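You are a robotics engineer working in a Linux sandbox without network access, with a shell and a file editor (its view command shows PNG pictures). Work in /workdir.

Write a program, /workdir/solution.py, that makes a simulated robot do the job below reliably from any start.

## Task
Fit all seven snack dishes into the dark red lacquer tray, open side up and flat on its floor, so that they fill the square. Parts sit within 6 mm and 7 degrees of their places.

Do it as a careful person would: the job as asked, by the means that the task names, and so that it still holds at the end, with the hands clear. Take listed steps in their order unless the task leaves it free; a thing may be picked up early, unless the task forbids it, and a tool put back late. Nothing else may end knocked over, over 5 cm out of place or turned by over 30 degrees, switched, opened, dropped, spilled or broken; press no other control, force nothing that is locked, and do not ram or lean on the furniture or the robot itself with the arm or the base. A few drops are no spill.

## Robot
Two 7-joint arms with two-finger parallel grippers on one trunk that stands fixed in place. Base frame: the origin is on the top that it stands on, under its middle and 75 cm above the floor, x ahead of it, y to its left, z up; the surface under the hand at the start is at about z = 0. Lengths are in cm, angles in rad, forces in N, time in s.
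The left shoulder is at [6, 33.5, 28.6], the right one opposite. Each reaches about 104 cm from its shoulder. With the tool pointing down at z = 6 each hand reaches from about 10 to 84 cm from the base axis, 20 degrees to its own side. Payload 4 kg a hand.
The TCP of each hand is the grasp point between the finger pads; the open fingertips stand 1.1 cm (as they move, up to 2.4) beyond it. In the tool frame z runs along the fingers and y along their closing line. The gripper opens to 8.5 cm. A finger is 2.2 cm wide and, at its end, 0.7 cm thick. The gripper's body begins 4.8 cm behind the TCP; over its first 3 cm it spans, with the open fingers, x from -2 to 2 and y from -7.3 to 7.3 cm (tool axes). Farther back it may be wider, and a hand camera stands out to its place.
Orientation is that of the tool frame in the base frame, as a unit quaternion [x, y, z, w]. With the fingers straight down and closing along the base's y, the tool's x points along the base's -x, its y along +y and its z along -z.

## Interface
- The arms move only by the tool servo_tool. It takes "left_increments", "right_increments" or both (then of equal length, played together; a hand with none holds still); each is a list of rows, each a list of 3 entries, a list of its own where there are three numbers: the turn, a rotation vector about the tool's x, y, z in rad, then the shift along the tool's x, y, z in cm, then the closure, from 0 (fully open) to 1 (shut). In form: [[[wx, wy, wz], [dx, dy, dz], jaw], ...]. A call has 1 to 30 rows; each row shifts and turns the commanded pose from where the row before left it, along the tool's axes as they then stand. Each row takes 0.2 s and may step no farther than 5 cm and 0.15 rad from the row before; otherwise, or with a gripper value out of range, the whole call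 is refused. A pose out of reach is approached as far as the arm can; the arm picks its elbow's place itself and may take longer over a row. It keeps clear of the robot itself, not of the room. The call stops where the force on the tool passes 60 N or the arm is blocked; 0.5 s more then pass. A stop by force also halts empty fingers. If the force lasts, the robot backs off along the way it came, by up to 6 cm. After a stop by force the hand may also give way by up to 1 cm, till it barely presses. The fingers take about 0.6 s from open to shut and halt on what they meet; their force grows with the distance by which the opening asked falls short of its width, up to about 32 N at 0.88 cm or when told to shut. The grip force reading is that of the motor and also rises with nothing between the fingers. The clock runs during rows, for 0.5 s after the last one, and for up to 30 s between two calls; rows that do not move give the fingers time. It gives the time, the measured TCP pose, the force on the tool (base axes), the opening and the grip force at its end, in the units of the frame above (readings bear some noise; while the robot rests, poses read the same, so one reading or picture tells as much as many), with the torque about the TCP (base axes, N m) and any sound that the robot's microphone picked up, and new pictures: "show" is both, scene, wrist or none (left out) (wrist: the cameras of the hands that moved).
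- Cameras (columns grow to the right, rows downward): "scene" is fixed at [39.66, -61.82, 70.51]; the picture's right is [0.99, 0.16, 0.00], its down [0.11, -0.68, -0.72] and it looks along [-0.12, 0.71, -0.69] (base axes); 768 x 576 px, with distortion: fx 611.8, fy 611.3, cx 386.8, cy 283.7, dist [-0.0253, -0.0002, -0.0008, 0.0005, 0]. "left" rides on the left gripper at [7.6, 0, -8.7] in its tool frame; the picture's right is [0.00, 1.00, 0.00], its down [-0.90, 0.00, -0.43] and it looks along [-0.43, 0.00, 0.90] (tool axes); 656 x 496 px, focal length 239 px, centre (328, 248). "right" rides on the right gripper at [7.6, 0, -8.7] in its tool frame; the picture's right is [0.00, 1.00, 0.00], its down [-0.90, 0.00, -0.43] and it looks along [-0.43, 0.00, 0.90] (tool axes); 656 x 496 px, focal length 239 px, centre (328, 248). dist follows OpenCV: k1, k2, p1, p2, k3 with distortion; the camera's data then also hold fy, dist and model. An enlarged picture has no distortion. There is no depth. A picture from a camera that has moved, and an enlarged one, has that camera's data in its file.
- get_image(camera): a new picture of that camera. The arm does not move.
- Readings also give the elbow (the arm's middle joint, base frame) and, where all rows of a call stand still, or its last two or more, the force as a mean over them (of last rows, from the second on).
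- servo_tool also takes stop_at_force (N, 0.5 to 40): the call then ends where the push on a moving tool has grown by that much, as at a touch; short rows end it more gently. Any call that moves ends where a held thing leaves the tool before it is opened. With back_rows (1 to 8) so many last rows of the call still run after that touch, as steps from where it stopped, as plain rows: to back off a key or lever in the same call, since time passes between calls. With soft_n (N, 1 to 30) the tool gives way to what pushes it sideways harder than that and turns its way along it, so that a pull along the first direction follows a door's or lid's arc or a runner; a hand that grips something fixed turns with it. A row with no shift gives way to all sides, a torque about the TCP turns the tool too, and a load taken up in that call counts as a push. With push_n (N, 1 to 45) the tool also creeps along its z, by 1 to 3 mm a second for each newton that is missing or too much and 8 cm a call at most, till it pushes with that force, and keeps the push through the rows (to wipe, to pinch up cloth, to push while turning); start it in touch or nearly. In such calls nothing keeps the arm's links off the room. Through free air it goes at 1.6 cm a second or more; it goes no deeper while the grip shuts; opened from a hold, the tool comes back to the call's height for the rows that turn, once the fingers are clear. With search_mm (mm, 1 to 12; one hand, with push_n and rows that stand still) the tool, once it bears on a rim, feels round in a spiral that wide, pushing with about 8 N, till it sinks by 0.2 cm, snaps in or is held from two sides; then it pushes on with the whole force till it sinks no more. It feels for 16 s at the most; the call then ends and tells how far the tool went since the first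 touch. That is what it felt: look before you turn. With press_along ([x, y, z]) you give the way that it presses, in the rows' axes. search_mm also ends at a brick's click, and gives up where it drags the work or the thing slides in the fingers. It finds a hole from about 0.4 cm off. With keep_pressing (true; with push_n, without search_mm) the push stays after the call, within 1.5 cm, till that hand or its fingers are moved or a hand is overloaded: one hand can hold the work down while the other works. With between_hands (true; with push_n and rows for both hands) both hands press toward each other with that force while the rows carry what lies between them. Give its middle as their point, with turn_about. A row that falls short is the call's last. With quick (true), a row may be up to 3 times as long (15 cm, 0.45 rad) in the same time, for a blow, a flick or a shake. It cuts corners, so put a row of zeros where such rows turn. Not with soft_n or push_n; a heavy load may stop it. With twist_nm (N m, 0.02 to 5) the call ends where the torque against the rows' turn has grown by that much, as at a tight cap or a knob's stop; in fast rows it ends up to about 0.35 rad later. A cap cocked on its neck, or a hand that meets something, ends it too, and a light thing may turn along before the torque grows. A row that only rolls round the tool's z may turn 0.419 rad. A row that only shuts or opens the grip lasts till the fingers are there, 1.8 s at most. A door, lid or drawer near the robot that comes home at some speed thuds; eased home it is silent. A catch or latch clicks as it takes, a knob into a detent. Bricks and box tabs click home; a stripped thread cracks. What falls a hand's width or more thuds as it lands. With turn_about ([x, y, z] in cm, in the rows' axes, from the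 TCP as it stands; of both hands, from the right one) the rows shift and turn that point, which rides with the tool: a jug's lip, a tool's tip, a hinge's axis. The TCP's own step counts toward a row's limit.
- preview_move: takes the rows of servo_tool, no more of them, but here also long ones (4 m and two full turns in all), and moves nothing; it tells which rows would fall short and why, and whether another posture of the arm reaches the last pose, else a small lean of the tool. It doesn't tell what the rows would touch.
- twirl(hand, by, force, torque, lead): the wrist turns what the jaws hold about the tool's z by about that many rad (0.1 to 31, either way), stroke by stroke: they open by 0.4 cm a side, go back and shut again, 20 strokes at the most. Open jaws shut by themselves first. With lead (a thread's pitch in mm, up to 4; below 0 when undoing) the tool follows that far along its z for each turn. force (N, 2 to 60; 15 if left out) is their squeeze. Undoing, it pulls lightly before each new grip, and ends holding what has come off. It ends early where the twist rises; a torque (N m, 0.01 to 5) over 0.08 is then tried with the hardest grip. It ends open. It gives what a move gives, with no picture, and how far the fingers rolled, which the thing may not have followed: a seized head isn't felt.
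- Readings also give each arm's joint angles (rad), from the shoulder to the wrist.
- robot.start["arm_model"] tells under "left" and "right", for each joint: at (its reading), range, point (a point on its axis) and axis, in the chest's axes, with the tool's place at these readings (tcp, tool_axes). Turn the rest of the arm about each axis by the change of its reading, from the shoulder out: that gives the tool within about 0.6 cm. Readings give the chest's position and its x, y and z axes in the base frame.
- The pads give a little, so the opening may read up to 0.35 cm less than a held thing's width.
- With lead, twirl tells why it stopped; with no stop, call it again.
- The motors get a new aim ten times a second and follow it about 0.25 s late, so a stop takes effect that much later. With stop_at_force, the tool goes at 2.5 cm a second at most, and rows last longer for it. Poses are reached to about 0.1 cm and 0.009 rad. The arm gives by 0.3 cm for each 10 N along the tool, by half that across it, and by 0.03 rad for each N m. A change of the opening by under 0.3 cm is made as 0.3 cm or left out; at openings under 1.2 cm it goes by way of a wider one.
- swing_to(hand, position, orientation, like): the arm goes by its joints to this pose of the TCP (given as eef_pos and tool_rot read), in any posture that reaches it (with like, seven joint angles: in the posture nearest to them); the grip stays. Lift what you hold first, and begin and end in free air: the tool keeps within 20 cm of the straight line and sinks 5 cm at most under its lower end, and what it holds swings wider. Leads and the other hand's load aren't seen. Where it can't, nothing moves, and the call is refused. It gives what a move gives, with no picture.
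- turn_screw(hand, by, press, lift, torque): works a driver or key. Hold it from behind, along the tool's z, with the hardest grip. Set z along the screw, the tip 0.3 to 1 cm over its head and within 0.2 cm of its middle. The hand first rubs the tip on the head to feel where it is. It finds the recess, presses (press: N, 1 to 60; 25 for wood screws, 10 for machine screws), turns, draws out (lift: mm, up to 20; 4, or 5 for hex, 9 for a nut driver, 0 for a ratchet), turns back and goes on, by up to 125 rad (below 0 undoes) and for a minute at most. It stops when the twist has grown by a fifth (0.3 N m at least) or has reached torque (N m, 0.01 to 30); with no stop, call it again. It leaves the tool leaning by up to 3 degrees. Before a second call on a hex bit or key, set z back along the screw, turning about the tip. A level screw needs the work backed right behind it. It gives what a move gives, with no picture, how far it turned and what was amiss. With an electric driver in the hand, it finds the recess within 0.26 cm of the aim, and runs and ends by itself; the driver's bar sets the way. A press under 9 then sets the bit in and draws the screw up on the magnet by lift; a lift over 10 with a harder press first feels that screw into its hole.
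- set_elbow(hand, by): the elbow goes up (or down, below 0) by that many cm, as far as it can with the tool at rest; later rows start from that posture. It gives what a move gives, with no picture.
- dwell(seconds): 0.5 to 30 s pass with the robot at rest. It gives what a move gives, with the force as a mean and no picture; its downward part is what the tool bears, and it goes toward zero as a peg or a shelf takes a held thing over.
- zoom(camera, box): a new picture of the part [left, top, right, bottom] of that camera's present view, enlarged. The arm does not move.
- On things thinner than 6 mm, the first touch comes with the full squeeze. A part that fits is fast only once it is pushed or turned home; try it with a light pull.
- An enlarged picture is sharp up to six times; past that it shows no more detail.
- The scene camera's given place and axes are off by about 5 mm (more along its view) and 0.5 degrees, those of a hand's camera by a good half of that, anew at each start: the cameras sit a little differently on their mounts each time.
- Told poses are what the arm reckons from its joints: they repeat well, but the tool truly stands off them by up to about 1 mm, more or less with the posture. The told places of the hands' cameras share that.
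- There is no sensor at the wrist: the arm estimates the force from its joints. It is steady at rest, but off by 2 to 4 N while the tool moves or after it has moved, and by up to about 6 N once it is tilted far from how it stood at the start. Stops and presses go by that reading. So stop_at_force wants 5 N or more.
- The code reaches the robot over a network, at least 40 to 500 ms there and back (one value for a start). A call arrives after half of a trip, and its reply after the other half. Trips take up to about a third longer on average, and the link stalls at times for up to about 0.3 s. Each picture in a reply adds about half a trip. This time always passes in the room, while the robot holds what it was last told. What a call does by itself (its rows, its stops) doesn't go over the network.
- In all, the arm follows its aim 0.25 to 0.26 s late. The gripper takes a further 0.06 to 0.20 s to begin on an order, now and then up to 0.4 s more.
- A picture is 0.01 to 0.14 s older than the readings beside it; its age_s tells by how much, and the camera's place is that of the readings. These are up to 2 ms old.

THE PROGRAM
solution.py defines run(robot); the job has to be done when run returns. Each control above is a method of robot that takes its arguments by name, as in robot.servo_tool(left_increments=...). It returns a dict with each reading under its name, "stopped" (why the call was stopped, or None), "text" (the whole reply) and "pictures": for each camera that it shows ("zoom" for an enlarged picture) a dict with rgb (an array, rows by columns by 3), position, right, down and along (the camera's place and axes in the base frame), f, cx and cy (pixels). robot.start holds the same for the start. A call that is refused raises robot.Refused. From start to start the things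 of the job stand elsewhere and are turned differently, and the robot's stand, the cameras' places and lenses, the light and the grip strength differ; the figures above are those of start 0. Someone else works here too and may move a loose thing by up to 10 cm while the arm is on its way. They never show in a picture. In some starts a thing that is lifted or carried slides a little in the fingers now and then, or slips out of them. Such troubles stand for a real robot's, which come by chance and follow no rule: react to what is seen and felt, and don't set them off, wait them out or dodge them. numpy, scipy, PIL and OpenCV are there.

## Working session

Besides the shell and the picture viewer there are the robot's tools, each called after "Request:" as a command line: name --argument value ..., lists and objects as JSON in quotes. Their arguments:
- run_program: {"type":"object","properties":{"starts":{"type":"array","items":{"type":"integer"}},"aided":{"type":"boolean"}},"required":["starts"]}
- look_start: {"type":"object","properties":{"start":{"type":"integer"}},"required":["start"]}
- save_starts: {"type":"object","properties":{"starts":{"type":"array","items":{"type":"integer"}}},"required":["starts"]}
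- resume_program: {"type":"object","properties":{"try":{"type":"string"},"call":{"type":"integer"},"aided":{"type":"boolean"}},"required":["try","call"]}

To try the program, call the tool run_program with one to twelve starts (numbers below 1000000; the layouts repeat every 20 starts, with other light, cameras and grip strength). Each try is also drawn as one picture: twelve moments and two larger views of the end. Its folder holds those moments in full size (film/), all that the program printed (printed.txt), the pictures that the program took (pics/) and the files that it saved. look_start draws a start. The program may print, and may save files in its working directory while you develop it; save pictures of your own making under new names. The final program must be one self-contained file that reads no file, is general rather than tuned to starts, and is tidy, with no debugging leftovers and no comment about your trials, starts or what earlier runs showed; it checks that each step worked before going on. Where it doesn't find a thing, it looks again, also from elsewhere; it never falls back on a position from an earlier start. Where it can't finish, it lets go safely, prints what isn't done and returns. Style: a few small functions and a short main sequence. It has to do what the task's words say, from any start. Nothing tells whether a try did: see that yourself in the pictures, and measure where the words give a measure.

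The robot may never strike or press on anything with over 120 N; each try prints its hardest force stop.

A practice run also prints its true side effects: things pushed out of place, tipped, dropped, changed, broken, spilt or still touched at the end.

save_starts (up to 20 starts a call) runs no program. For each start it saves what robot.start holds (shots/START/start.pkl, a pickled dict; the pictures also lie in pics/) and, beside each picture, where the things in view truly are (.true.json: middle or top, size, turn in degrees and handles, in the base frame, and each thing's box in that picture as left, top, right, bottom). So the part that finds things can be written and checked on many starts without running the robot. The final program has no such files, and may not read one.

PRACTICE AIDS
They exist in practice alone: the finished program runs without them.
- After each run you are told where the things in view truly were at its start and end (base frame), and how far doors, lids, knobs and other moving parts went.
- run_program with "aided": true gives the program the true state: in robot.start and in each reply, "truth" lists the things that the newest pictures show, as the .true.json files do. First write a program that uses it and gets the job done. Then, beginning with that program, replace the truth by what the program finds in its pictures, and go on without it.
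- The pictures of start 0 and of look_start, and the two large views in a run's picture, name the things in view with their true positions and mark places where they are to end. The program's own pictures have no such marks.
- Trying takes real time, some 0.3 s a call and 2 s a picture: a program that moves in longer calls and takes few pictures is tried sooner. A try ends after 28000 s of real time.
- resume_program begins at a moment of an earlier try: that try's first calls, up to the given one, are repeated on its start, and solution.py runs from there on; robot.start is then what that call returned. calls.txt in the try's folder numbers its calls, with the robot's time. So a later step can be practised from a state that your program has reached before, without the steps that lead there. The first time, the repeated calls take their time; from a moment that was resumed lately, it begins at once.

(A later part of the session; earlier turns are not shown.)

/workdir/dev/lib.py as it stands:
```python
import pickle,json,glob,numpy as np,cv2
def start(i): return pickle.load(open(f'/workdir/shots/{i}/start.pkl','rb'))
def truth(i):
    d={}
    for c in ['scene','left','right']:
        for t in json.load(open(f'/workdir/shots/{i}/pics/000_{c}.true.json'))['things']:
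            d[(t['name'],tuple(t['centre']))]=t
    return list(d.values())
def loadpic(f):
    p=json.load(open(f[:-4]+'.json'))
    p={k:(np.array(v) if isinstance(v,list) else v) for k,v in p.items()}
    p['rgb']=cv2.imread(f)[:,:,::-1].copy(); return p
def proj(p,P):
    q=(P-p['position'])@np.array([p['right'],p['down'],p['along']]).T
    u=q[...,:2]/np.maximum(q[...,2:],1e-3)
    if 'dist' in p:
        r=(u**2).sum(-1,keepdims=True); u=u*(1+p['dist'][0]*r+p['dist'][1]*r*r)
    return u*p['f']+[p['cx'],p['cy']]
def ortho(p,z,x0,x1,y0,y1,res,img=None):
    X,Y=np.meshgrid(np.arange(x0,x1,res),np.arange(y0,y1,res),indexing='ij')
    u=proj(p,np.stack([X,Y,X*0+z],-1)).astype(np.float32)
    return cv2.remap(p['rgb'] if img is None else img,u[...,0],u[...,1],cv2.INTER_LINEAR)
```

View /workdir/runs/004_start0/film.png

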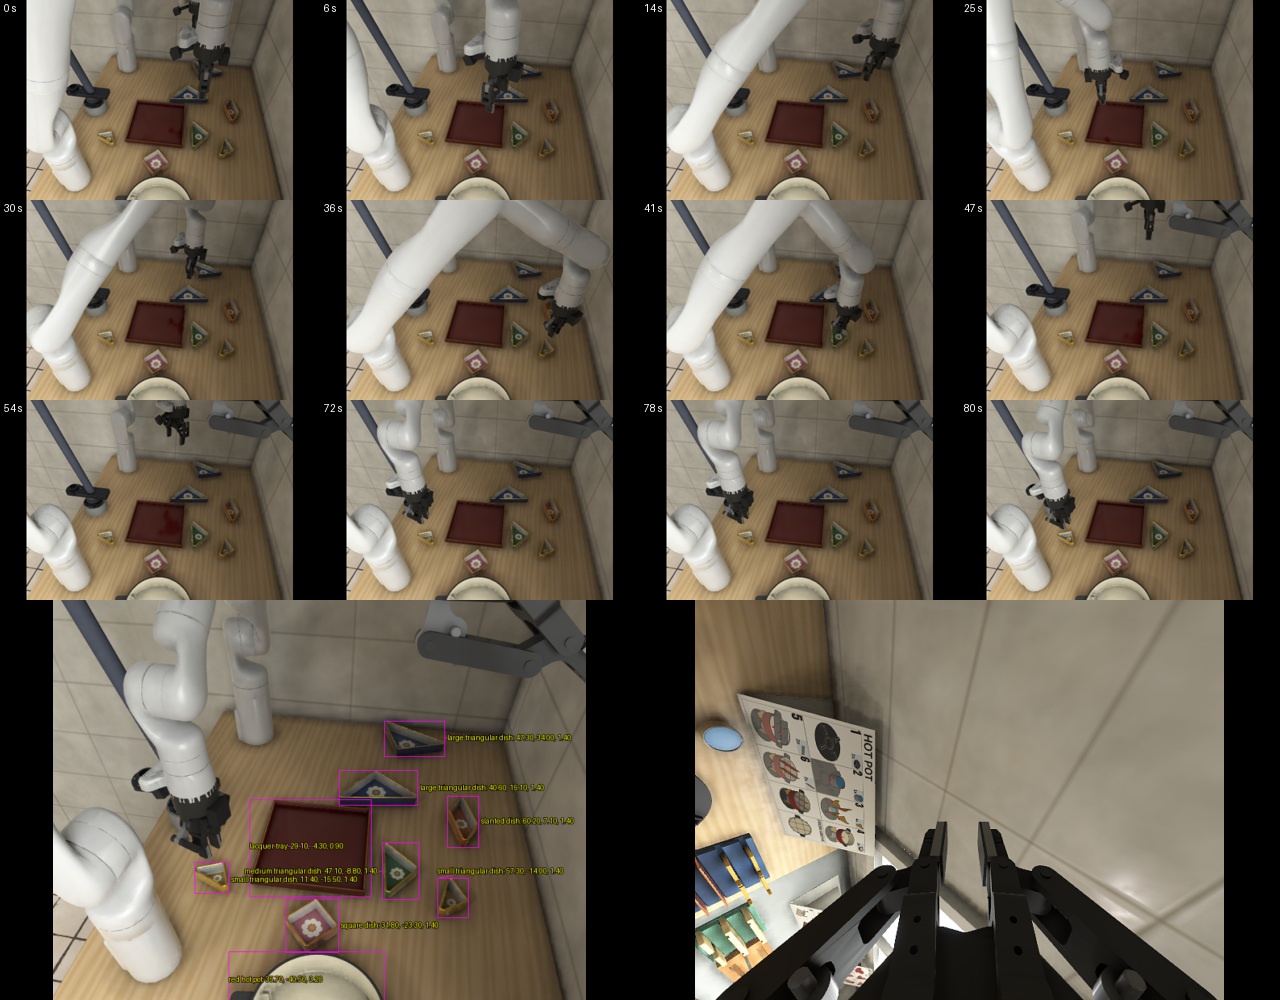

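Request:
run_program --starts '[1,2,4,5,8,10,12,13,29,36]' --aided true

```text
start 1: the program ran to its end; ended at 106 s after 73 calls; force stops 0; side effects: none; picture: runs/005_start1/film.png
truly, at the start (base frame, cm): lacquer tray middle [31.7, -3.5, 0.9], turned -90.0 degrees; large triangular dish middle [34.3, 19.8, 1.4], turned 1.0 degrees; large triangular dish middle [48.8, 31.4, 1.4], turned -180.0 degrees; small triangular dish middle [22.6, -23.7, 1.4], turned -133.0 degrees; square dish middle [44.1, -22.7, 1.4], turned -107.0 degrees; small triangular dish middle [59.3, -22.3, 1.4], turned -19.0 degrees; slanted dish middle [58.3, 13.2, 1.4], turned -172.0 degrees; medium triangular dish middle [54.6, -0.5, 1.4], turned -180.0 degrees; red hot pot middle [35.7, -40.5, 3.2], turned 0.0 degrees
truly, at the end (base frame, cm): lacquer tray middle [31.7, -3.5, 0.9], turned -90.0 degrees; large triangular dish middle [34.3, 19.8, 1.4], turned 1.0 degrees; large triangular dish middle [48.8, 31.4, 1.4], turned -180.0 degrees; small triangular dish middle [22.6, -23.7, 1.4], turned -133.0 degrees; square dish middle [44.1, -22.7, 1.4], turned -107.0 degrees; small triangular dish middle [59.3, -22.3, 1.4], turned -19.0 degrees; slanted dish middle [58.3, 13.2, 1.4], turned -172.0 degrees; medium triangular dish middle [54.6, -0.5, 1.4], turned -180.0 degrees
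 0.004 -0.001] side 2.0 [18.41, 21.91, 67.19] None [0.764, 0.41, -0.138, 1.868, 0.073, 0.864, 0.744]
left rho 0.80 t 83.4 [26.5 -2.1 16. ] err [-0.   -0.04  0.02] [0.001 0.004 0.003] side -2.2 [12.69, 17.69, 67.2] None [1.19, 0.405, 0.199, 1.871, -0.098, 0.871, -0.686]
left rho 0.80 t 85.0 [26.5 -2.2 16. ] err [ 0.05  0.01 -0.01] [-0.004 -0.003 -0.005] side -2.1 [12.89, 17.69, 67.2] None [1.18, 0.407, 0.197, 1.869, -0.108, 0.874, -0.681]
left rho -2.00 t 90.9 [ 22.6 -23.7  14. ] err [-0.18  0.05 -0.16] [-0.008  0.003  0.006] side 8.4 [22.91, 5.59, 55.7] None [1.038, 0.878, -0.536, 1.164, 0.433, 1.215, 1.737]
left rho -2.00 t 92.3 [ 22.6 -23.7   7. ] err [ 0.03 -0.09  0.12] [ 0.002 -0.004 -0.006] side 8.7 [23.81, 3.8, 53.1] None [1.042, 0.955, -0.504, 1.239, 0.473, 1.059, 1.695]
left rho -2.00 t 93.8 [ 22.6 -23.7  14. ] err [0.02 0.02 0.01] [0.004 0.004 0.004] side 8.6 [23.1, 5.9, 55.9] None [1.026, 0.873, -0.545, 1.173, 0.435, 1.204, 1.735]
left rho -2.00 t 97.5 [58.3 13.2 14. ] err [-0.02  0.11 -0.03] [ 0.004  0.006 -0.005] side 5.8 [34.7, 28.71, 59.1] None [0.168, 0.766, -0.349, 1.323, 0.262, 1.096, 1.82]
left rho -2.00 t 98.9 [58.3 13.2  7. ] err [0.04 0.01 0.09] [-0.006 -0.007  0.004] side 5.4 [37.09, 27.21, 56.31] None [0.202, 0.855, -0.297, 1.384, 0.286, 0.948, 1.803]
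left rho -2.00 t 100.7 [58.3 13.2 14. ] err [-0.06  0.05  0.03] [ 0.003 -0.003  0.004] side 5.5 [34.5, 28.39, 59.2] None [0.182, 0.759, -0.332, 1.328, 0.258, 1.091, 1.827]
left rho -2.00 t 101.6 [58.3 13.2 14. ] err [ 0.01  0.01 -0.02] [ 0.     0.004 -0.003] side 5.5 [34.68, 28.38, 58.98] None [0.178, 0.766, -0.333, 1.316, 0.251, 1.103, 1.827]
left rho -2.00 t 102.4 [58.3 13.2 14. ] err [ 0.01  0.   -0.06] [ 0.003 -0.003 -0.005] side 5.4 [34.5, 28.3, 59.2] None [0.182, 0.763, -0.33, 1.325, 0.257, 1.091, 1.82]
left rho -2.00 t 103.4 [58.3 13.3 14. ] err [ 0.02 -0.06 -0.02] [-0.004 -0.002  0.004] side 5.5 [34.71, 28.3, 59.0] None [0.183, 0.766, -0.332, 1.314, 0.258, 1.105, 1.827]
left rho -2.00 t 104.3 [58.3 13.3 14. ] err [-0.01  0.12 -0.01] [-0.002 -0.001  0.004] side 5.4 [34.61, 28.37, 59.08] None [0.18, 0.764, -0.332, 1.318, 0.258, 1.103, 1.829]
left rho -2.00 t 105.2 [58.3 13.3 11. ] err [ 0.   -0.06  0.1 ] [ 0.001  0.003 -0.004] side 5.6 [35.61, 28.1, 58.0] None [0.183, 0.799, -0.325, 1.351, 0.269, 1.033, 1.812]
left rho -2.00 t 106.1 [58.3 13.3 11. ] err [-0.06  0.01 -0.09] [-0.001  0.002 -0.004] side 5.6 [35.69, 28.1, 57.99] None [0.182, 0.801, -0.325, 1.356, 0.269, 1.026, 1.813]

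start 2: the program crashed; ended at 11 s after 6 calls; force stops 0; side effects: none; picture: runs/005_start2/film.png
truly, at the start (base frame, cm): lacquer tray middle [21.0, -3.6, 0.9], turned -90.0 degrees; large triangular dish middle [27.2, 15.6, 1.4], turned -5.0 degrees; large triangular dish middle [27.4, 35.4, 1.4], turned -71.0 degrees; small triangular dish middle [-1.5, -14.5, 1.4], turned 24.0 degrees; square dish middle [26.2, -23.1, 1.4], turned -121.0 degrees; small triangular dish middle [51.0, -19.8, 1.4], turned 105.0 degrees; slanted dish middle [46.6, 16.5, 1.4], turned 138.0 degrees; medium triangular dish middle [46.8, -2.1, 1.4], turned -178.0 degrees; red hot pot middle [25.7, -40.5, 3.2], turned 0.0 degrees
truly, at the end (base frame, cm): lacquer tray middle [21.0, -3.6, 0.9], turned -90.0 degrees; large triangular dish middle [27.2, 15.6, 1.4], turned -5.0 degrees; large triangular dish middle [27.4, 35.4, 1.4], turned -71.0 degrees; small triangular dish middle [-1.5, -14.5, 1.4], turned 24.0 degrees; square dish middle [26.2, -23.1, 1.4], turned -121.0 degrees; small triangular dish middle [51.0, -19.8, 1.4], turned 105.0 degrees; slanted dish middle [46.6, 16.5, 1.4], turned 138.0 degrees; medium triangular dish middle [46.8, -2.1, 1.4], turned -178.0 degrees; red hot pot middle [25.7, -40.5, 3.2], turned 0.0 degrees; fuel cup middle [39.7, -53.5, 1.9], turned 90.0 degrees
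left swing t 4.1 [50.8 26.1 62.3] err [-0.01  0.02  0.06] [ 0.001 -0.     0.   ] side -0.3 [-4.19, 34.79, 69.41] None [0.12, -0.25, -0.017, 1.497, -0.016, 0.904, -2.731]
right swing t 7.0 [ 37.6 -19.5  30.8] err [-0.06 -0.   -0.02] [0.002 0.002 0.002] side -0.2 [10.09, -31.91, 70.4] None [0.377, 0.101, -0.028, 1.749, 0.003, 1.293, 2.436]
right rho 2.40 t 7.9 [ 37.6 -19.5  30.8] err [ 0.01  0.01 -0.01] [ 0.002  0.002 -0.006] side -0.3 [10.2, -31.92, 70.4] None [0.377, 0.103, -0.028, 1.749, 0.003, 1.293, 2.419]
right rho 2.00 t 9.9 [ 45.6 -25.1  26. ] err [ 0.07 -0.06  0.03] [-0.003  0.004  0.005] side 0.7 [17.1, -30.49, 69.11] None [0.272, 0.272, 0.11, 1.695, -0.037, 1.176, 2.053]
Traceback (most recent call last):
  File "solution.py", line 64, in run
    R.look(c[:2]+P,26,2.0); R.snap('survey')
    ~~~~~~^^^^^^^^^^^^^^^^
  File "solution.py", line 55, in look
    s.go(p,rho)
    ~~~~^^^^^^^
  File "solution.py", line 43, in go
    o=s.r.servo_tool(**{s.h+'_increments':rows[i:i+30]},**kw)
Refused: row 10 steps farther than a row can; nothing moved

start 4: the program crashed; ended at 7 s after 6 calls; force stops 0; side effects: none; picture: runs/005_start4/film.png
truly, at the start (base frame, cm): lacquer tray middle [20.5, -4.5, 0.9], turned -87.0 degrees; large triangular dish middle [16.7, 17.9, 1.4], turned -7.0 degrees; large triangular dish middle [26.9, 35.6, 1.4], turned -5.0 degrees; small triangular dish middle [2.8, -12.2, 1.4], turned -47.0 degrees; square dish middle [33.0, -23.9, 1.4], turned -67.0 degrees; small triangular dish middle [50.0, -16.9, 1.4], turned -143.0 degrees; slanted dish middle [37.7, 21.5, 1.4], turned 23.0 degrees; medium triangular dish middle [48.9, 0.5, 1.4], turned 7.0 degrees
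truly, at the end (base frame, cm): lacquer tray middle [20.5, -4.5, 0.9], turned -87.0 degrees; large triangular dish middle [26.9, 35.6, 1.4], turned -5.0 degrees; small triangular dish middle [2.8, -12.2, 1.4], turned -47.0 degrees; square dish middle [33.0, -23.9, 1.4], turned -67.0 degrees; small triangular dish middle [50.0, -16.9, 1.4], turned -143.0 degrees; slanted dish middle [37.7, 21.5, 1.4], turned 23.0 degrees; medium triangular dish middle [48.9, 0.5, 1.4], turned 7.0 degrees; red hot pot middle [25.7, -40.5, 3.2], turned 0.0 degrees; fuel cup middle [39.7, -53.5, 1.9], turned 90.0 degrees; hot pot leaflet middle [54.1, -66.0, 13.3], turned -90.0 degrees
left swing t 2.3 [50.8 26.1 62.3] err [0.02 0.01 0.06] [0.001 0.001 0.002] side 0.1 [-4.12, 35.29, 69.39] None [0.175, -0.25, 0.016, 1.497, 0.01, 0.902, 2.862]
right swing t 4.3 [ 37.6 -19.5  30.9] err [-0.01 -0.02  0.01] [-0.002  0.     0.003] side -0.3 [10.11, -32.1, 70.5] None [0.354, 0.099, -0.049, 1.751, 0.003, 1.292, 2.463]
right rho 2.40 t 5.1 [ 37.6 -19.5  30.9] err [0.02 0.01 0.01] [-0.002  0.    -0.007] side -0.2 [10.1, -32.01, 70.4] None [0.356, 0.101, -0.045, 1.749, 0.003, 1.292, 2.421]
right rho 2.00 t 6.9 [ 45.1 -26.1  26. ] err [-0.08 -0.06 -0.04] [ 0.005 -0.003  0.003] side 0.7 [16.59, -30.8, 69.3] None [0.251, 0.257, 0.098, 1.717, -0.021, 1.171, 2.039]
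Traceback (most recent call last):
  File "solution.py", line 64, in run
    R.look(c[:2]+P,26,2.0); R.snap('survey')
    ~~~~~~^^^^^^^^^^^^^^^^
  File "solution.py", line 55, in look
    s.go(p,rho)
    ~~~~^^^^^^^
  File "solution.py", line 43, in go
    o=s.r.servo_tool(**{s.h+'_increments':rows[i:i+30]},**kw)
Refused: row 9 steps farther than a row can; nothing moved

start 5: the program ran to its end; ended at 109 s after 72 calls; force stops 0; side effects: none; picture: runs/005_start5/film.png
truly, at the start (base frame, cm): lacquer tray middle [31.3, -3.6, 0.9], turned -88.0 degrees; large triangular dish middle [30.0, 16.2, 1.4], turned 4.0 degrees; large triangular dish middle [27.4, 30.4, 1.4], turned -172.0 degrees; small triangular dish middle [11.7, -9.0, 1.4], turned -166.0 degrees; square dish middle [41.7, -22.8, 1.4], turned -151.0 degrees; small triangular dish middle [60.3, -19.8, 1.4], turned -132.0 degrees; slanted dish middle [54.2, 11.3, 1.4], turned -60.0 degrees; medium triangular dish middle [56.1, -2.7, 1.4], turned 21.0 degrees; red hot pot middle [35.7, -40.5, 3.2], turned 0.0 degrees; fuel cup middle [49.7, -53.5, 1.9], turned 90.0 degrees
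truly, at the end (base frame, cm): lacquer tray middle [31.3, -3.6, 0.9], turned -88.0 degrees; large triangular dish middle [30.0, 16.2, 1.4], turned 4.0 degrees; large triangular dish middle [27.4, 30.4, 1.4], turned -172.0 degrees; small triangular dish middle [11.7, -9.0, 1.4], turned -166.0 degrees; square dish middle [41.7, -22.8, 1.4], turned -151.0 degrees; small triangular dish middle [60.3, -19.8, 1.4], turned -132.0 degrees; slanted dish middle [54.2, 11.3, 1.4], turned -60.0 degrees; medium triangular dish middle [56.1, -2.7, 1.4], turned 21.0 degrees
8] [0.    0.003 0.005] side -2.0 [15.11, 19.01, 67.2] None [1.026, 0.405, 0.201, 1.878, -0.105, 0.867, 0.918]
left rho 0.80 t 82.6 [26.1 -2.2 16. ] err [0.07 0.   0.1 ] [-0.004  0.001 -0.008] side -6.2 [9.02, 15.51, 66.71] None [1.438, 0.429, 0.536, 1.885, -0.279, 0.899, -0.517]
left rho 0.80 t 84.5 [26.2 -2.2 16.1] err [ 0.02  0.01 -0.03] [ 0.004 -0.002  0.007] side -6.3 [9.01, 15.21, 66.59] None [1.436, 0.435, 0.532, 1.876, -0.274, 0.909, -0.511]
left rho -2.00 t 90.7 [11.7 -9.  14. ] err [ 0.03 -0.03 -0.13] [ 0.002 -0.002 -0.001] side 5.0 [13.5, 14.52, 65.7] None [1.215, 0.497, -0.309, 1.831, 0.197, 0.84, 1.813]
left rho -2.00 t 92.2 [11.7 -9.   7. ] err [-0.07  0.01  0.08] [-0.004  0.001 -0.002] side 4.8 [13.9, 9.97, 62.9] None [1.262, 0.62, -0.25, 1.895, 0.237, 0.658, 1.777]
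left rho -2.00 t 94.1 [11.7 -9.  14. ] err [0.07 0.05 0.04] [ 0.     0.    -0.002] side 4.9 [13.49, 14.6, 65.71] None [1.213, 0.496, -0.309, 1.829, 0.195, 0.848, 1.815]
left rho -2.00 t 98.4 [54.2 11.3 14. ] err [ 0.06 -0.22 -0.15] [-0.     0.006  0.006] side 0.1 [30.12, 22.4, 61.39] None [0.433, 0.675, 0.021, 1.45, -0.023, 1.018, 2.032]
left rho -2.00 t 100.1 [54.2 11.3  7. ] err [-0.03  0.    0.05] [-0.    -0.004 -0.005] side 0.1 [32.8, 21.29, 58.79] None [0.431, 0.768, 0.014, 1.527, -0.009, 0.845, 2.012]
left rho -2.00 t 102.7 [54.2 11.3 14. ] err [ 0.    0.1  -0.12] [0.001 0.003 0.006] side 0.0 [30.0, 22.5, 61.5] None [0.433, 0.67, 0.026, 1.461, -0.021, 1.011, 2.035]
left rho -2.00 t 103.7 [54.3 11.4 13.9] err [0.03 0.   0.02] [ 0.002  0.001 -0.   ] side -0.0 [30.0, 22.5, 61.5] None [0.433, 0.672, 0.028, 1.457, -0.023, 1.012, 2.028]
left rho -2.00 t 104.7 [54.3 11.4 13.9] err [0.02 0.01 0.01] [ 0.002  0.001 -0.   ] side -0.0 [30.0, 22.5, 61.5] None [0.433, 0.672, 0.028, 1.457, -0.023, 1.012, 2.028]
left rho -2.00 t 105.7 [54.3 11.5 13.9] err [ 0.02 -0.06  0.03] [-0.005 -0.004  0.001] side -0.2 [30.0, 22.3, 61.39] None [0.44, 0.675, 0.031, 1.45, -0.016, 1.019, 2.021]
left rho -2.00 t 106.7 [54.3 11.5 13.9] err [-0.    0.03 -0.02] [ 0.001  0.003 -0.001] side -0.0 [30.01, 22.5, 61.51] None [0.431, 0.672, 0.026, 1.459, -0.023, 1.009, 2.028]
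left rho -2.00 t 107.9 [54.3 11.5 10.9] err [-0.01  0.01  0.  ] [ 0.001  0.003 -0.001] side 0.1 [31.2, 22.12, 60.39] None [0.428, 0.712, 0.021, 1.492, -0.019, 0.937, 2.026]
left rho -2.00 t 108.8 [54.3 11.5 10.9] err [-0.02  0.01 -0.01] [ 0.001  0.003 -0.001] side 0.1 [31.2, 22.12, 60.39] None [0.428, 0.712, 0.021, 1.492, -0.019, 0.935, 2.026]

start 8: the program ran to its end; ended at 91 s after 72 calls; force stops 0; side effects: none; picture: runs/005_start8/film.png
truly, at the start (base frame, cm): lacquer tray middle [31.1, 0.6, 0.9], turned -97.0 degrees; large triangular dish middle [23.7, 30.6, 1.4], turned 103.0 degrees; large triangular dish middle [58.4, 18.0, 1.4], turned -13.0 degrees; small triangular dish middle [13.3, -18.2, 1.4], turned 61.0 degrees; square dish middle [34.3, -19.4, 1.4], turned 22.0 degrees; small triangular dish middle [46.8, -19.1, 1.4], turned -108.0 degrees; slanted dish middle [49.3, -4.5, 1.4], turned -95.0 degrees; medium triangular dish middle [59.6, -13.0, 1.4], turned 108.0 degrees; red hot pot middle [35.7, -40.5, 3.2], turned 0.0 degrees
truly, at the end (base frame, cm): lacquer tray middle [31.1, 0.6, 0.9], turned -97.0 degrees; large triangular dish middle [23.7, 30.6, 1.4], turned 103.0 degrees; large triangular dish middle [58.4, 18.0, 1.4], turned -13.0 degrees; small triangular dish middle [13.3, -18.2, 1.4], turned 61.0 degrees; square dish middle [34.3, -19.4, 1.4], turned 22.0 degrees; small triangular dish middle [46.8, -19.1, 1.4], turned -108.0 degrees; slanted dish middle [49.3, -4.5, 1.4], turned -95.0 degrees; medium triangular dish middle [59.6, -13.0, 1.4], turned 108.0 degrees; red hot pot middle [35.7, -40.5, 3.2], turned 0.0 degrees
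01] [ 0.     0.006 -0.003] side -2.1 [14.17, 21.6, 68.2] None [0.986, 0.337, 0.229, 1.986, -0.106, 0.826, 0.925]
left rho 0.80 t 69.8 [25.8  1.7 16. ] err [-0.05  0.05 -0.04] [ 0.004  0.002 -0.001] side -5.7 [8.91, 18.09, 67.81] None [1.419, 0.36, 0.538, 1.997, -0.237, 0.846, -0.538]
left rho 0.80 t 71.2 [25.8  1.8 16. ] err [0.02 0.   0.02] [0.002 0.002 0.001] side -5.6 [8.91, 18.2, 67.82] None [1.417, 0.36, 0.536, 1.997, -0.237, 0.846, -0.536]
left rho -2.00 t 77.8 [58.4 18.  14. ] err [ 0.06 -0.15 -0.22] [-0.002 -0.001  0.002] side 0.2 [32.5, 25.8, 60.5] None [0.286, 0.71, 0.014, 1.386, -0.01, 1.047, 2.019]
left rho -2.00 t 78.8 [58.4 18.   7. ] err [0.01 0.02 0.05] [-0.002 -0.001  0.002] side 0.4 [35.2, 25.3, 57.89] None [0.278, 0.801, 0.002, 1.456, -0.002, 0.887, 2.016]
left rho -2.00 t 80.0 [58.4 18.  14. ] err [-0.08  0.01  0.01] [0.005 0.002 0.002] side 0.2 [32.2, 25.92, 60.79] None [0.284, 0.7, 0.019, 1.398, -0.019, 1.04, 2.03]
left rho -2.00 t 84.0 [ 13.3 -18.2  14. ] err [ 0.13 -0.16  0.12] [-0.004  0.003 -0.006] side 5.5 [15.19, 8.3, 61.42] None [1.234, 0.681, -0.321, 1.478, 0.232, 1.025, 1.815]
left rho -2.00 t 85.2 [ 13.3 -18.2   7. ] err [-0.06 -0.03 -0.03] [ 0.002 -0.002  0.002] side 5.5 [15.51, 5.31, 58.8] None [1.262, 0.775, -0.279, 1.564, 0.264, 0.838, 1.792]
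left rho -2.00 t 86.6 [ 13.3 -18.2  14. ] err [0.08 0.07 0.09] [0.003 0.004 0.002] side 5.7 [15.29, 8.62, 61.6] None [1.229, 0.674, -0.325, 1.494, 0.232, 1.011, 1.822]
left rho -2.00 t 87.3 [ 13.5 -18.1  14.1] err [-0.04 -0.02 -0.06] [ 0.003  0.006 -0.003] side 5.6 [15.3, 8.48, 61.5] None [1.229, 0.677, -0.323, 1.492, 0.232, 1.012, 1.817]
left rho -2.00 t 88.1 [ 13.5 -18.1  14.1] err [ 0.1  -0.02 -0.09] [-0.001 -0.01  -0.003] side 5.4 [15.11, 8.52, 61.6] None [1.237, 0.674, -0.316, 1.494, 0.241, 1.011, 1.806]
left rho -2.00 t 88.9 [ 13.5 -18.1  14.1] err [-0.09 -0.02  0.1 ] [0.001 0.004 0.008] side 5.3 [14.9, 8.6, 61.69] None [1.243, 0.67, -0.302, 1.492, 0.215, 1.012, 1.838]
left rho -2.00 t 89.6 [ 13.5 -18.1  14.1] err [ 0.    0.03 -0.03] [ 0.001  0.004 -0.003] side 5.2 [14.9, 8.6, 61.69] None [1.241, 0.67, -0.298, 1.496, 0.213, 1.009, 1.831]
left rho -2.00 t 90.4 [ 13.5 -18.1  11.1] err [0.06 0.07 0.02] [-0.003 -0.01  -0.003] side 5.1 [14.99, 7.3, 60.61] None [1.255, 0.709, -0.286, 1.532, 0.241, 0.935, 1.805]
left rho -2.00 t 91.2 [ 13.5 -18.1  11.1] err [-0.02 -0.04 -0.03] [ 0.001  0.004 -0.003] side 5.4 [15.3, 7.18, 60.49] None [1.244, 0.714, -0.293, 1.525, 0.232, 0.937, 1.815]

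start 10: the program crashed; ended at 8 s after 6 calls; force stops 0; side effects: none; picture: runs/005_start10/film.png
truly, at the start (base frame, cm): lacquer tray middle [18.7, -3.0, 0.9], turned -94.0 degrees; large triangular dish middle [20.4, 18.1, 1.4], turned -6.0 degrees; large triangular dish middle [22.8, 34.3, 1.4], turned 178.0 degrees; small triangular dish middle [17.4, -24.0, 1.4], turned 69.0 degrees; square dish middle [29.1, -20.8, 1.4], turned -83.0 degrees; small triangular dish middle [42.5, -24.6, 1.4], turned 102.0 degrees; slanted dish middle [38.3, 20.2, 1.4], turned -86.0 degrees; medium triangular dish middle [41.8, -1.4, 1.4], turned 118.0 degrees
truly, at the end (base frame, cm): lacquer tray middle [18.7, -3.0, 0.9], turned -94.0 degrees; large triangular dish middle [20.4, 18.1, 1.4], turned -6.0 degrees; large triangular dish middle [22.8, 34.3, 1.4], turned 178.0 degrees; small triangular dish middle [17.4, -24.0, 1.4], turned 69.0 degrees; square dish middle [29.1, -20.8, 1.4], turned -83.0 degrees; small triangular dish middle [42.5, -24.6, 1.4], turned 102.0 degrees; slanted dish middle [38.3, 20.2, 1.4], turned -86.0 degrees; medium triangular dish middle [41.8, -1.4, 1.4], turned 118.0 degrees; red hot pot middle [25.7, -40.5, 3.2], turned 0.0 degrees; fuel cup middle [39.7, -53.5, 1.9], turned 90.0 degrees
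left swing t 2.7 [50.8 26.1 62.3] err [-0.03 -0.03 -0.03] [-0.     0.002 -0.002] side 0.1 [-4.23, 35.3, 69.3] None [0.175, -0.251, 0.016, 1.501, 0.012, 0.899, 2.728]
right swing t 4.5 [ 37.6 -19.5  30.8] err [-0.01 -0.08  0.02] [-0.003  0.005  0.   ] side -0.3 [10.09, -32.11, 70.39] None [0.353, 0.101, -0.045, 1.749, 0.0, 1.293, 2.402]
right rho 2.40 t 5.6 [ 37.6 -19.6  30.9] err [0.   0.08 0.01] [ 0.006 -0.001 -0.001] side -0.3 [10.21, -32.0, 70.39] None [0.358, 0.103, -0.052, 1.747, 0.012, 1.295, 2.405]
right rho 2.00 t 7.5 [ 43.4 -24.5  26. ] err [ 0.04 -0.05 -0.02] [-0.005  0.003 -0.001] side 0.3 [15.29, -30.99, 69.6] None [0.272, 0.227, 0.068, 1.759, -0.019, 1.154, 2.042]
Traceback (most recent call last):
  File "solution.py", line 64, in run
    R.look(c[:2]+P,26,2.0); R.snap('survey')
    ~~~~~~^^^^^^^^^^^^^^^^
  File "solution.py", line 55, in look
    s.go(p,rho)
    ~~~~^^^^^^^
  File "solution.py", line 43, in go
    o=s.r.servo_tool(**{s.h+'_increments':rows[i:i+30]},**kw)
Refused: row 9 steps farther than a row can; nothing moved

start 12: the program crashed; ended at 62 s after 37 calls; force stops 0; side effects: none; picture: runs/005_start12/film.png
truly, at the start (base frame, cm): lacquer tray middle [26.7, 6.5, 0.9], turned -90.0 degrees; large triangular dish middle [18.9, 30.3, 1.4], turned -84.0 degrees; large triangular dish middle [34.6, 31.1, 1.4], turned -68.0 degrees; small triangular dish middle [25.2, -16.0, 1.4], turned 170.0 degrees; square dish middle [35.0, -13.8, 1.4], turned -82.0 degrees; small triangular dish middle [45.6, -2.2, 1.4], turned -87.0 degrees; slanted dish middle [55.3, 20.4, 1.4], turned -138.0 degrees; medium triangular dish middle [58.1, 3.8, 1.4], turned -8.0 degrees; red hot pot middle [30.7, -30.5, 3.2],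 turned 0.0 degrees
truly, at the end (base frame, cm): lacquer tray middle [26.7, 6.5, 0.9], turned -90.0 degrees; large triangular dish middle [18.9, 30.3, 1.4], turned -84.0 degrees; large triangular dish middle [34.6, 31.1, 1.4], turned -68.0 degrees; square dish middle [35.0, -13.8, 1.4], turned -82.0 degrees; small triangular dish middle [45.6, -2.2, 1.4], turned -87.0 degrees; slanted dish middle [55.3, 20.4, 1.4], turned -138.0 degrees; medium triangular dish middle [58.1, 3.8, 1.4], turned -8.0 degrees
.728, 2.018]
right rho 2.00 t 35.6 [ 35.  -13.8   7. ] err [ 0.01  0.01 -0.04] [ 0.004 -0.007  0.004] side -0.4 [23.0, -22.5, 65.6] None [0.579, 0.496, -0.01, 2.154, 0.026, 0.492, 1.986]
right rho 2.00 t 37.4 [ 35.  -13.8  14. ] err [0.02 0.   0.06] [-0.001  0.002 -0.005] side -0.5 [17.92, -26.09, 68.4] None [0.565, 0.333, -0.012, 2.075, -0.002, 0.733, 2.028]
right rho 2.00 t 39.1 [45.6 -2.2 14. ] err [ 0.02  0.01 -0.1 ] [ 0.001 -0.002  0.   ] side -0.4 [25.69, -18.59, 62.8] None [0.653, 0.62, -0.012, 1.56, 0.012, 0.962, 2.002]
right rho 2.00 t 40.5 [45.6 -2.2  7. ] err [-0.02 -0.01  0.09] [0.003 0.003 0.   ] side -0.9 [28.7, -16.81, 60.11] None [0.641, 0.724, -0.026, 1.625, 0.023, 0.796, 1.995]
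right rho 2.00 t 42.3 [45.6 -2.2 14. ] err [-0.02 -0.07  0.  ] [-0.001 -0.004  0.   ] side -0.4 [25.6, -18.68, 62.99] None [0.651, 0.614, -0.012, 1.567, 0.012, 0.958, 2.004]
right swing t 45.4 [ 50.9 -39.6  62.3] err [-0.04 -0.04  0.04] [ 0.    -0.002  0.005] side -0.5 [-4.4, -32.41, 69.28] None [-0.113, -0.251, 0.023, 1.499, 0.021, 0.901, 1.984]
left swing t 47.4 [37.7 19.5 30.8] err [-0.05 -0.01 -0.07] [-0.001 -0.002 -0.002] side 0.1 [9.99, 31.88, 70.53] None [0.407, 0.098, 0.009, 1.754, -0.002, 1.288, -2.599]
left rho -2.40 t 57.2 [37.6 19.5 30.8] err [0.03 0.01 0.06] [0.002 0.002 0.   ] side 1.7 [10.8, 33.31, 70.4] None [0.065, 0.119, -0.375, 1.74, 0.044, 1.293, 2.37]
left rho -2.00 t 59.3 [50.6 32.5 26. ] err [0.1  0.04 0.03] [-0.004  0.002 -0.   ] side 1.7 [21.41, 34.88, 67.71] None [-0.089, 0.38, -0.138, 1.543, 0.054, 1.227, 1.965]
left rho -2.00 t 61.7 [28.3 34.6 26. ] err [-0.07 -0.03 -0.07] [ 0.007 -0.003  0.005] side -0.9 [-0.39, 32.3, 70.2] None [-0.197, -0.152, -0.103, 2.159, -0.017, 1.126, 2.058]
Traceback (most recent call last):
  File "solution.py", line 75, in run
    L.look(c,16,rho); L.snap('cal')
    ~~~~~~^^^^^^^^^^
  File "solution.py", line 55, in look
    s.go(p,rho)
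    ~~~~^^^^^^^
  File "solution.py", line 43, in go
    o=s.r.servo_tool(**{s.h+'_increments':rows[i:i+30]},**kw)
Refused: row 1 steps farther than a row can; nothing moved

start 13: the program ran to its end; ended at 103 s after 62 calls; force stops 0; side effects: none; picture: runs/005_start13/film.png
truly, at the start (base frame, cm): lacquer tray middle [27.6, 7.1, 0.9], turned -92.0 degrees; large triangular dish middle [22.3, 28.7, 1.4], turned -14.0 degrees; large triangular dish middle [44.3, 38.5, 1.4], turned -56.0 degrees; small triangular dish middle [10.2, -13.7, 1.4], turned 136.0 degrees; square dish middle [39.9, -13.4, 1.4], turned 43.0 degrees; small triangular dish middle [51.7, -9.5, 1.4], turned 92.0 degrees; slanted dish middle [61.6, 21.6, 1.4], turned -121.0 degrees; medium triangular dish middle [61.4, 5.9, 1.4], turned -132.0 degrees; red hot pot middle [35.7, -30.5, 3.2], turned 0.0 degrees
truly, at the end (base frame, cm): lacquer tray middle [27.6, 7.1, 0.9], turned -92.0 degrees; large triangular dish middle [44.3, 38.5, 1.4], turned -56.0 degrees; small triangular dish middle [10.2, -13.7, 1.4], turned 136.0 degrees; square dish middle [39.9, -13.4, 1.4], turned 43.0 degrees; small triangular dish middle [51.7, -9.5, 1.4], turned 92.0 degrees; slanted dish middle [61.6, 21.6, 1.4], turned -121.0 degrees; medium triangular dish middle [61.4, 5.9, 1.4], turned -132.0 degrees; red hot pot middle [35.7, -30.5, 3.2], turned 0.0 degrees
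 side 1.7 [13.32, 28.91, 69.79] None [0.576, 0.204, -0.204, 2.189, 0.059, 0.749, 0.756]
left rho 0.80 t 75.0 [22.3  8.2 16. ] err [-0.01  0.03  0.  ] [-0.001 -0.006  0.001] side 0.3 [11.0, 26.42, 69.79] None [0.995, 0.197, 0.016, 2.189, -0.01, 0.761, -0.766]
left rho 0.80 t 76.9 [22.3  8.2 16. ] err [ 0.01 -0.02 -0.01] [ 0.006 -0.001  0.006] side 0.1 [10.9, 26.29, 69.79] None [1.002, 0.197, 0.016, 2.19, 0.0, 0.757, -0.78]
left rho -2.00 t 85.1 [44.3 38.5 14. ] err [-0.14  0.15 -0.08] [ 0.004  0.008 -0.004] side 0.7 [22.19, 36.4, 67.3] None [-0.176, 0.405, -0.026, 1.96, 0.003, 0.777, 2.014]
left rho -2.00 t 86.6 [44.3 38.5  7. ] err [ 0.05 -0.01 -0.06] [-0.002 -0.001 -0.005] side 0.8 [27.61, 37.1, 64.5] None [-0.162, 0.55, -0.024, 2.028, 0.026, 0.565, 1.981]
left rho -2.00 t 89.0 [44.3 38.5 14. ] err [-0.06 -0.01  0.09] [ 0.001 -0.002  0.002] side 0.9 [22.09, 36.52, 67.3] None [-0.18, 0.403, -0.047, 1.957, 0.028, 0.782, 1.99]
left rho -2.00 t 93.5 [ 10.2 -13.7  14. ] err [-0.13  0.03 -0.17] [-0.004  0.001 -0.002] side 9.1 [17.1, 11.02, 62.71] None [1.131, 0.632, -0.55, 1.665, 0.387, 0.962, 1.662]
left rho -2.00 t 95.1 [ 10.2 -13.7   7. ] err [-0.05 -0.02  0.05] [-0.    -0.002  0.006] side 9.3 [17.7, 7.52, 60.01] None [1.162, 0.737, -0.497, 1.737, 0.469, 0.789, 1.602]
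left rho -2.00 t 97.1 [ 10.2 -13.7  14. ] err [0.12 0.08 0.04] [ 0.005  0.003 -0.004] side 8.9 [17.09, 11.4, 63.0] None [1.122, 0.623, -0.545, 1.672, 0.374, 0.951, 1.681]
left rho -2.00 t 98.0 [ 10.4 -13.6  14. ] err [ 0.02  0.   -0.07] [-0.002 -0.002  0.001] side 8.8 [16.98, 11.3, 62.89] None [1.129, 0.625, -0.539, 1.669, 0.379, 0.956, 1.676]
left rho -2.00 t 99.0 [ 10.4 -13.6  14. ] err [0.01 0.   0.06] [-0.002 -0.002  0.001] side 8.8 [17.0, 11.3, 62.99] None [1.127, 0.623, -0.541, 1.667, 0.379, 0.958, 1.676]
left rho -2.00 t 100.0 [ 10.4 -13.6  14. ] err [ 0.01 -0.04 -0.06] [-0.002 -0.002  0.001] side 8.8 [16.98, 11.29, 62.91] None [1.129, 0.625, -0.539, 1.669, 0.38, 0.956, 1.674]
left rho -2.00 t 101.0 [ 10.4 -13.6  14. ] err [-0.12  0.01  0.07] [0.003 0.006 0.001] side 9.0 [17.09, 11.5, 63.01] None [1.121, 0.621, -0.546, 1.672, 0.374, 0.953, 1.681]
left rho -2.00 t 101.9 [ 10.4 -13.6  11. ] err [ 0.05 -0.03 -0.07] [-0.    -0.002  0.001] side 8.9 [17.31, 9.78, 61.81] None [1.141, 0.668, -0.518, 1.703, 0.414, 0.88, 1.648]
left rho -2.00 t 102.9 [ 10.4 -13.6  11. ] err [ 0.05 -0.03  0.06] [-0.001 -0.004  0.001] side 9.0 [17.32, 9.9, 61.89] None [1.14, 0.665, -0.52, 1.705, 0.412, 0.88, 1.648]

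start 29: the program ran to its end; ended at 132 s after 73 calls; force stops 0; side effects: none; picture: runs/005_start29/film.png
truly, at the start (base frame, cm): lacquer tray middle [29.3, -1.0, 0.9], turned -92.0 degrees; large triangular dish middle [23.3, 24.5, 1.4], turned 86.0 degrees; large triangular dish middle [50.3, 28.4, 1.4], turned -113.0 degrees; small triangular dish middle [17.7, -23.0, 1.4], turned 123.0 degrees; square dish middle [38.9, -21.4, 1.4], turned 123.0 degrees; small triangular dish middle [55.2, -9.9, 1.4], turned -102.0 degrees; slanted dish middle [49.5, 4.8, 1.4], turned -83.0 degrees; medium triangular dish middle [61.1, 9.0, 1.4], turned -59.0 degrees; red hot pot middle [35.7, -40.5, 3.2], turned 0.0 degrees
truly, at the end (base frame, cm): lacquer tray middle [29.3, -1.0, 0.9], turned -92.0 degrees; large triangular dish middle [23.3, 24.5, 1.4], turned 86.0 degrees; large triangular dish middle [50.3, 28.4, 1.4], turned -113.0 degrees; small triangular dish middle [17.7, -23.0, 1.4], turned 123.0 degrees; square dish middle [38.9, -21.4, 1.4], turned 123.0 degrees; small triangular dish middle [55.2, -9.9, 1.4], turned -102.0 degrees; slanted dish middle [49.5, 4.8, 1.4], turned -83.0 degrees; medium triangular dish middle [61.1, 9.0, 1.4], turned -59.0 degrees; red hot pot middle [35.7, -40.5, 3.2], turned 0.0 degrees
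002] side -1.9 [13.8, 21.0, 68.1] None [1.031, 0.344, 0.208, 1.974, -0.096, 0.834, 0.908]
left rho 0.80 t 96.8 [24.1  0.4 16. ] err [ 0.04  0.03 -0.11] [0.001 0.004 0.001] side -5.3 [8.4, 17.99, 67.8] None [1.454, 0.363, 0.511, 1.99, -0.23, 0.841, -0.545]
left rho 0.80 t 99.3 [24.1  0.5 15.9] err [-0.04  0.04  0.  ] [-0.004 -0.003  0.003] side -5.2 [8.5, 18.0, 67.79] None [1.443, 0.363, 0.506, 1.988, -0.239, 0.848, -0.534]
left rho -2.00 t 108.0 [50.3 28.4 14. ] err [-0.02  0.06  0.24] [ 0.002 -0.003 -0.001] side -1.8 [26.08, 29.4, 65.4] None [0.204, 0.504, 0.148, 1.77, -0.091, 0.871, 2.1]
left rho -2.00 t 110.4 [50.3 28.4  7. ] err [-0.02  0.04  0.  ] [-0.003 -0.004 -0.001] side -1.6 [30.58, 29.11, 62.5] None [0.18, 0.632, 0.115, 1.838, -0.103, 0.679, 2.108]
left rho -2.00 t 113.6 [50.3 28.4 14. ] err [ 0.05 -0.07  0.02] [ 0.002 -0.003 -0.001] side -1.8 [26.3, 29.31, 65.29] None [0.204, 0.51, 0.145, 1.768, -0.089, 0.867, 2.096]
left rho -2.00 t 118.3 [ 17.7 -23.   14. ] err [-0.02 -0.01  0.31] [ 0.002  0.002 -0.002] side 4.0 [15.9, 5.38, 58.81] None [1.244, 0.775, -0.227, 1.264, 0.173, 1.121, 1.88]
left rho -2.00 t 120.8 [ 17.7 -23.    7. ] err [ 0.    0.04 -0.06] [ 0.006  0.001 -0.004] side 4.0 [16.38, 2.8, 56.0] None [1.257, 0.864, -0.194, 1.342, 0.176, 0.948, 1.874]
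left rho -2.00 t 123.9 [ 17.7 -23.   14. ] err [0.   0.01 0.05] [-0.002  0.004  0.004] side 4.1 [16.0, 5.21, 58.59] None [1.244, 0.78, -0.223, 1.26, 0.171, 1.124, 1.89]
left rho -2.00 t 125.1 [ 17.8 -23.   14. ] err [ 0.01 -0.09  0.06] [-0.004 -0.004 -0.002] side 3.8 [15.8, 5.11, 58.52] None [1.251, 0.782, -0.218, 1.253, 0.175, 1.129, 1.88]
left rho -2.00 t 126.3 [ 17.8 -23.   14. ] err [ 0.    0.01 -0.04] [ 0.003 -0.006 -0.002] side 3.9 [15.79, 5.41, 58.8] None [1.25, 0.775, -0.218, 1.271, 0.176, 1.108, 1.878]
left rho -2.00 t 127.6 [ 17.8 -22.9  14. ] err [-0.02  0.07 -0.1 ] [-0.004  0.004  0.008] side 4.1 [16.09, 5.2, 58.6] None [1.243, 0.78, -0.225, 1.262, 0.171, 1.122, 1.892]
left rho -2.00 t 128.8 [ 17.8 -22.9  14. ] err [ 0.01 -0.    0.05] [ 0.006  0.001 -0.002] side 4.1 [16.0, 5.4, 58.7] None [1.241, 0.775, -0.225, 1.269, 0.169, 1.114, 1.883]
left rho -2.00 t 130.2 [ 17.8 -22.9  11. ] err [-0.02 -0.    0.04] [-0.006 -0.003  0.   ] side 4.0 [16.2, 4.22, 57.49] None [1.25, 0.815, -0.218, 1.293, 0.187, 1.056, 1.868]
left rho -2.00 t 131.5 [ 17.8 -22.9  11. ] err [-0.01 -0.    0.05] [0.006 0.001 0.   ] side 4.3 [16.41, 4.41, 57.71] None [1.241, 0.81, -0.223, 1.306, 0.183, 1.042, 1.874]

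start 36: the program crashed; ended at 8 s after 6 calls; force stops 0; side effects: none; picture: runs/005_start36/film.png
truly, at the start (base frame, cm): lacquer tray middle [22.9, -3.3, 0.9], turned -89.0 degrees; large triangular dish middle [19.5, 17.3, 1.4], turned 1.0 degrees; large triangular dish middle [32.2, 33.2, 1.4], turned 3.0 degrees; small triangular dish middle [17.0, -21.7, 1.4], turned 125.0 degrees; square dish middle [34.0, -22.6, 1.4], turned -87.0 degrees; small triangular dish middle [45.6, -26.7, 1.4], turned 170.0 degrees; slanted dish middle [45.9, 3.4, 1.4], turned -176.0 degrees; medium triangular dish middle [45.2, -9.2, 1.4], turned -136.0 degrees; red hot pot middle [25.7, -40.5, 3.2], turned 0.0 degrees
truly, at the end (base frame, cm): lacquer tray middle [22.9, -3.3, 0.9], turned -89.0 degrees; large triangular dish middle [19.5, 17.3, 1.4], turned 1.0 degrees; large triangular dish middle [32.2, 33.2, 1.4], turned 3.0 degrees; small triangular dish middle [17.0, -21.7, 1.4], turned 125.0 degrees; square dish middle [34.0, -22.6, 1.4], turned -87.0 degrees; small triangular dish middle [45.6, -26.7, 1.4], turned 170.0 degrees; slanted dish middle [45.9, 3.4, 1.4], turned -176.0 degrees; medium triangular dish middle [45.2, -9.2, 1.4], turned -136.0 degrees; red hot pot middle [25.7, -40.5, 3.2], turned 0.0 degrees; fuel cup middle [39.7, -53.5, 1.9], turned 90.0 degrees
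left swing t 2.2 [50.8 26.1 62.3] err [0.01 0.07 0.03] [ 0.004  0.004 -0.   ] side 0.2 [-4.1, 35.4, 69.38] None [0.178, -0.25, 0.024, 1.497, 0.003, 0.904, 2.704]
right swing t 4.7 [ 37.7 -19.5  30.8] err [-0.03 -0.05  0.04] [ 0.006  0.001 -0.004] side -0.2 [10.2, -31.9, 70.41] None [0.377, 0.103, -0.026, 1.745, 0.005, 1.297, 2.541]
right rho 2.40 t 5.7 [ 37.6 -19.5  30.9] err [ 0.    0.02 -0.05] [-0.004 -0.001  0.004] side -0.2 [10.0, -32.01, 70.48] None [0.38, 0.098, -0.019, 1.754, -0.002, 1.286, 2.414]
right rho 2.00 t 7.5 [ 47.5 -24.8  26. ] err [0.09 0.02 0.  ] [-0.006  0.005 -0.001] side 1.4 [18.68, -29.49, 68.49] None [0.311, 0.316, 0.168, 1.637, -0.061, 1.192, 2.079]
Traceback (most recent call last):
  File "solution.py", line 64, in run
    R.look(c[:2]+P,26,2.0); R.snap('survey')
    ~~~~~~^^^^^^^^^^^^^^^^
  File "solution.py", line 55, in look
    s.go(p,rho)
    ~~~~^^^^^^^
  File "solution.py", line 43, in go
    o=s.r.servo_tool(**{s.h+'_increments':rows[i:i+30]},**kw)
Refused: row 10 steps farther than a row can; nothing moved
```

```bash
cd /workdir/dev; cat >> lib.py <<'E'
DATA={0:'004_start0',1:'005_start1',5:'005_start5',8:'005_start8',13:'005_start13',29:'005_start29'}
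def data(i): return pickle.load(open(f'/workdir/runs/{DATA[i]}/log.pkl','rb'))
E
cat > t2.py <<'E'
from lib import *
rows=[]
for i,k in [(0,0),(5,2),(13,2),(29,0)]:
    d=data(i); e=[x for x in d['log'] if x['name']=='survey'][k]
    rgb=e['pic']['rgb'][:300,60:600].astype(np.float32)
    g=cv2.GaussianBlur(rgb,(0,0),.6)
    f1=(g[...,1]-g[...,2])/(g[...,1]+g[...,2]+20)
    f2=(g[...,1]-g[...,2]); f2=f2/(cv2.GaussianBlur(g[...,1],(0,0),12)+20)
    v=lambda f,s: np.repeat(np.clip(f*s+40,0,255)[...,None],3,2)
    rows.append(np.hstack([rgb[...,::-1],v(f1,400),v(f2,300)]))
cv2.imwrite('m.png',np.vstack(rows))
E
python t2.py
```

```text
[ WARN:0@0.089] global loadsave.cpp:1063 imwrite_ Unsupported depth image for selected encoder is fallbacked to CV_8U.
```

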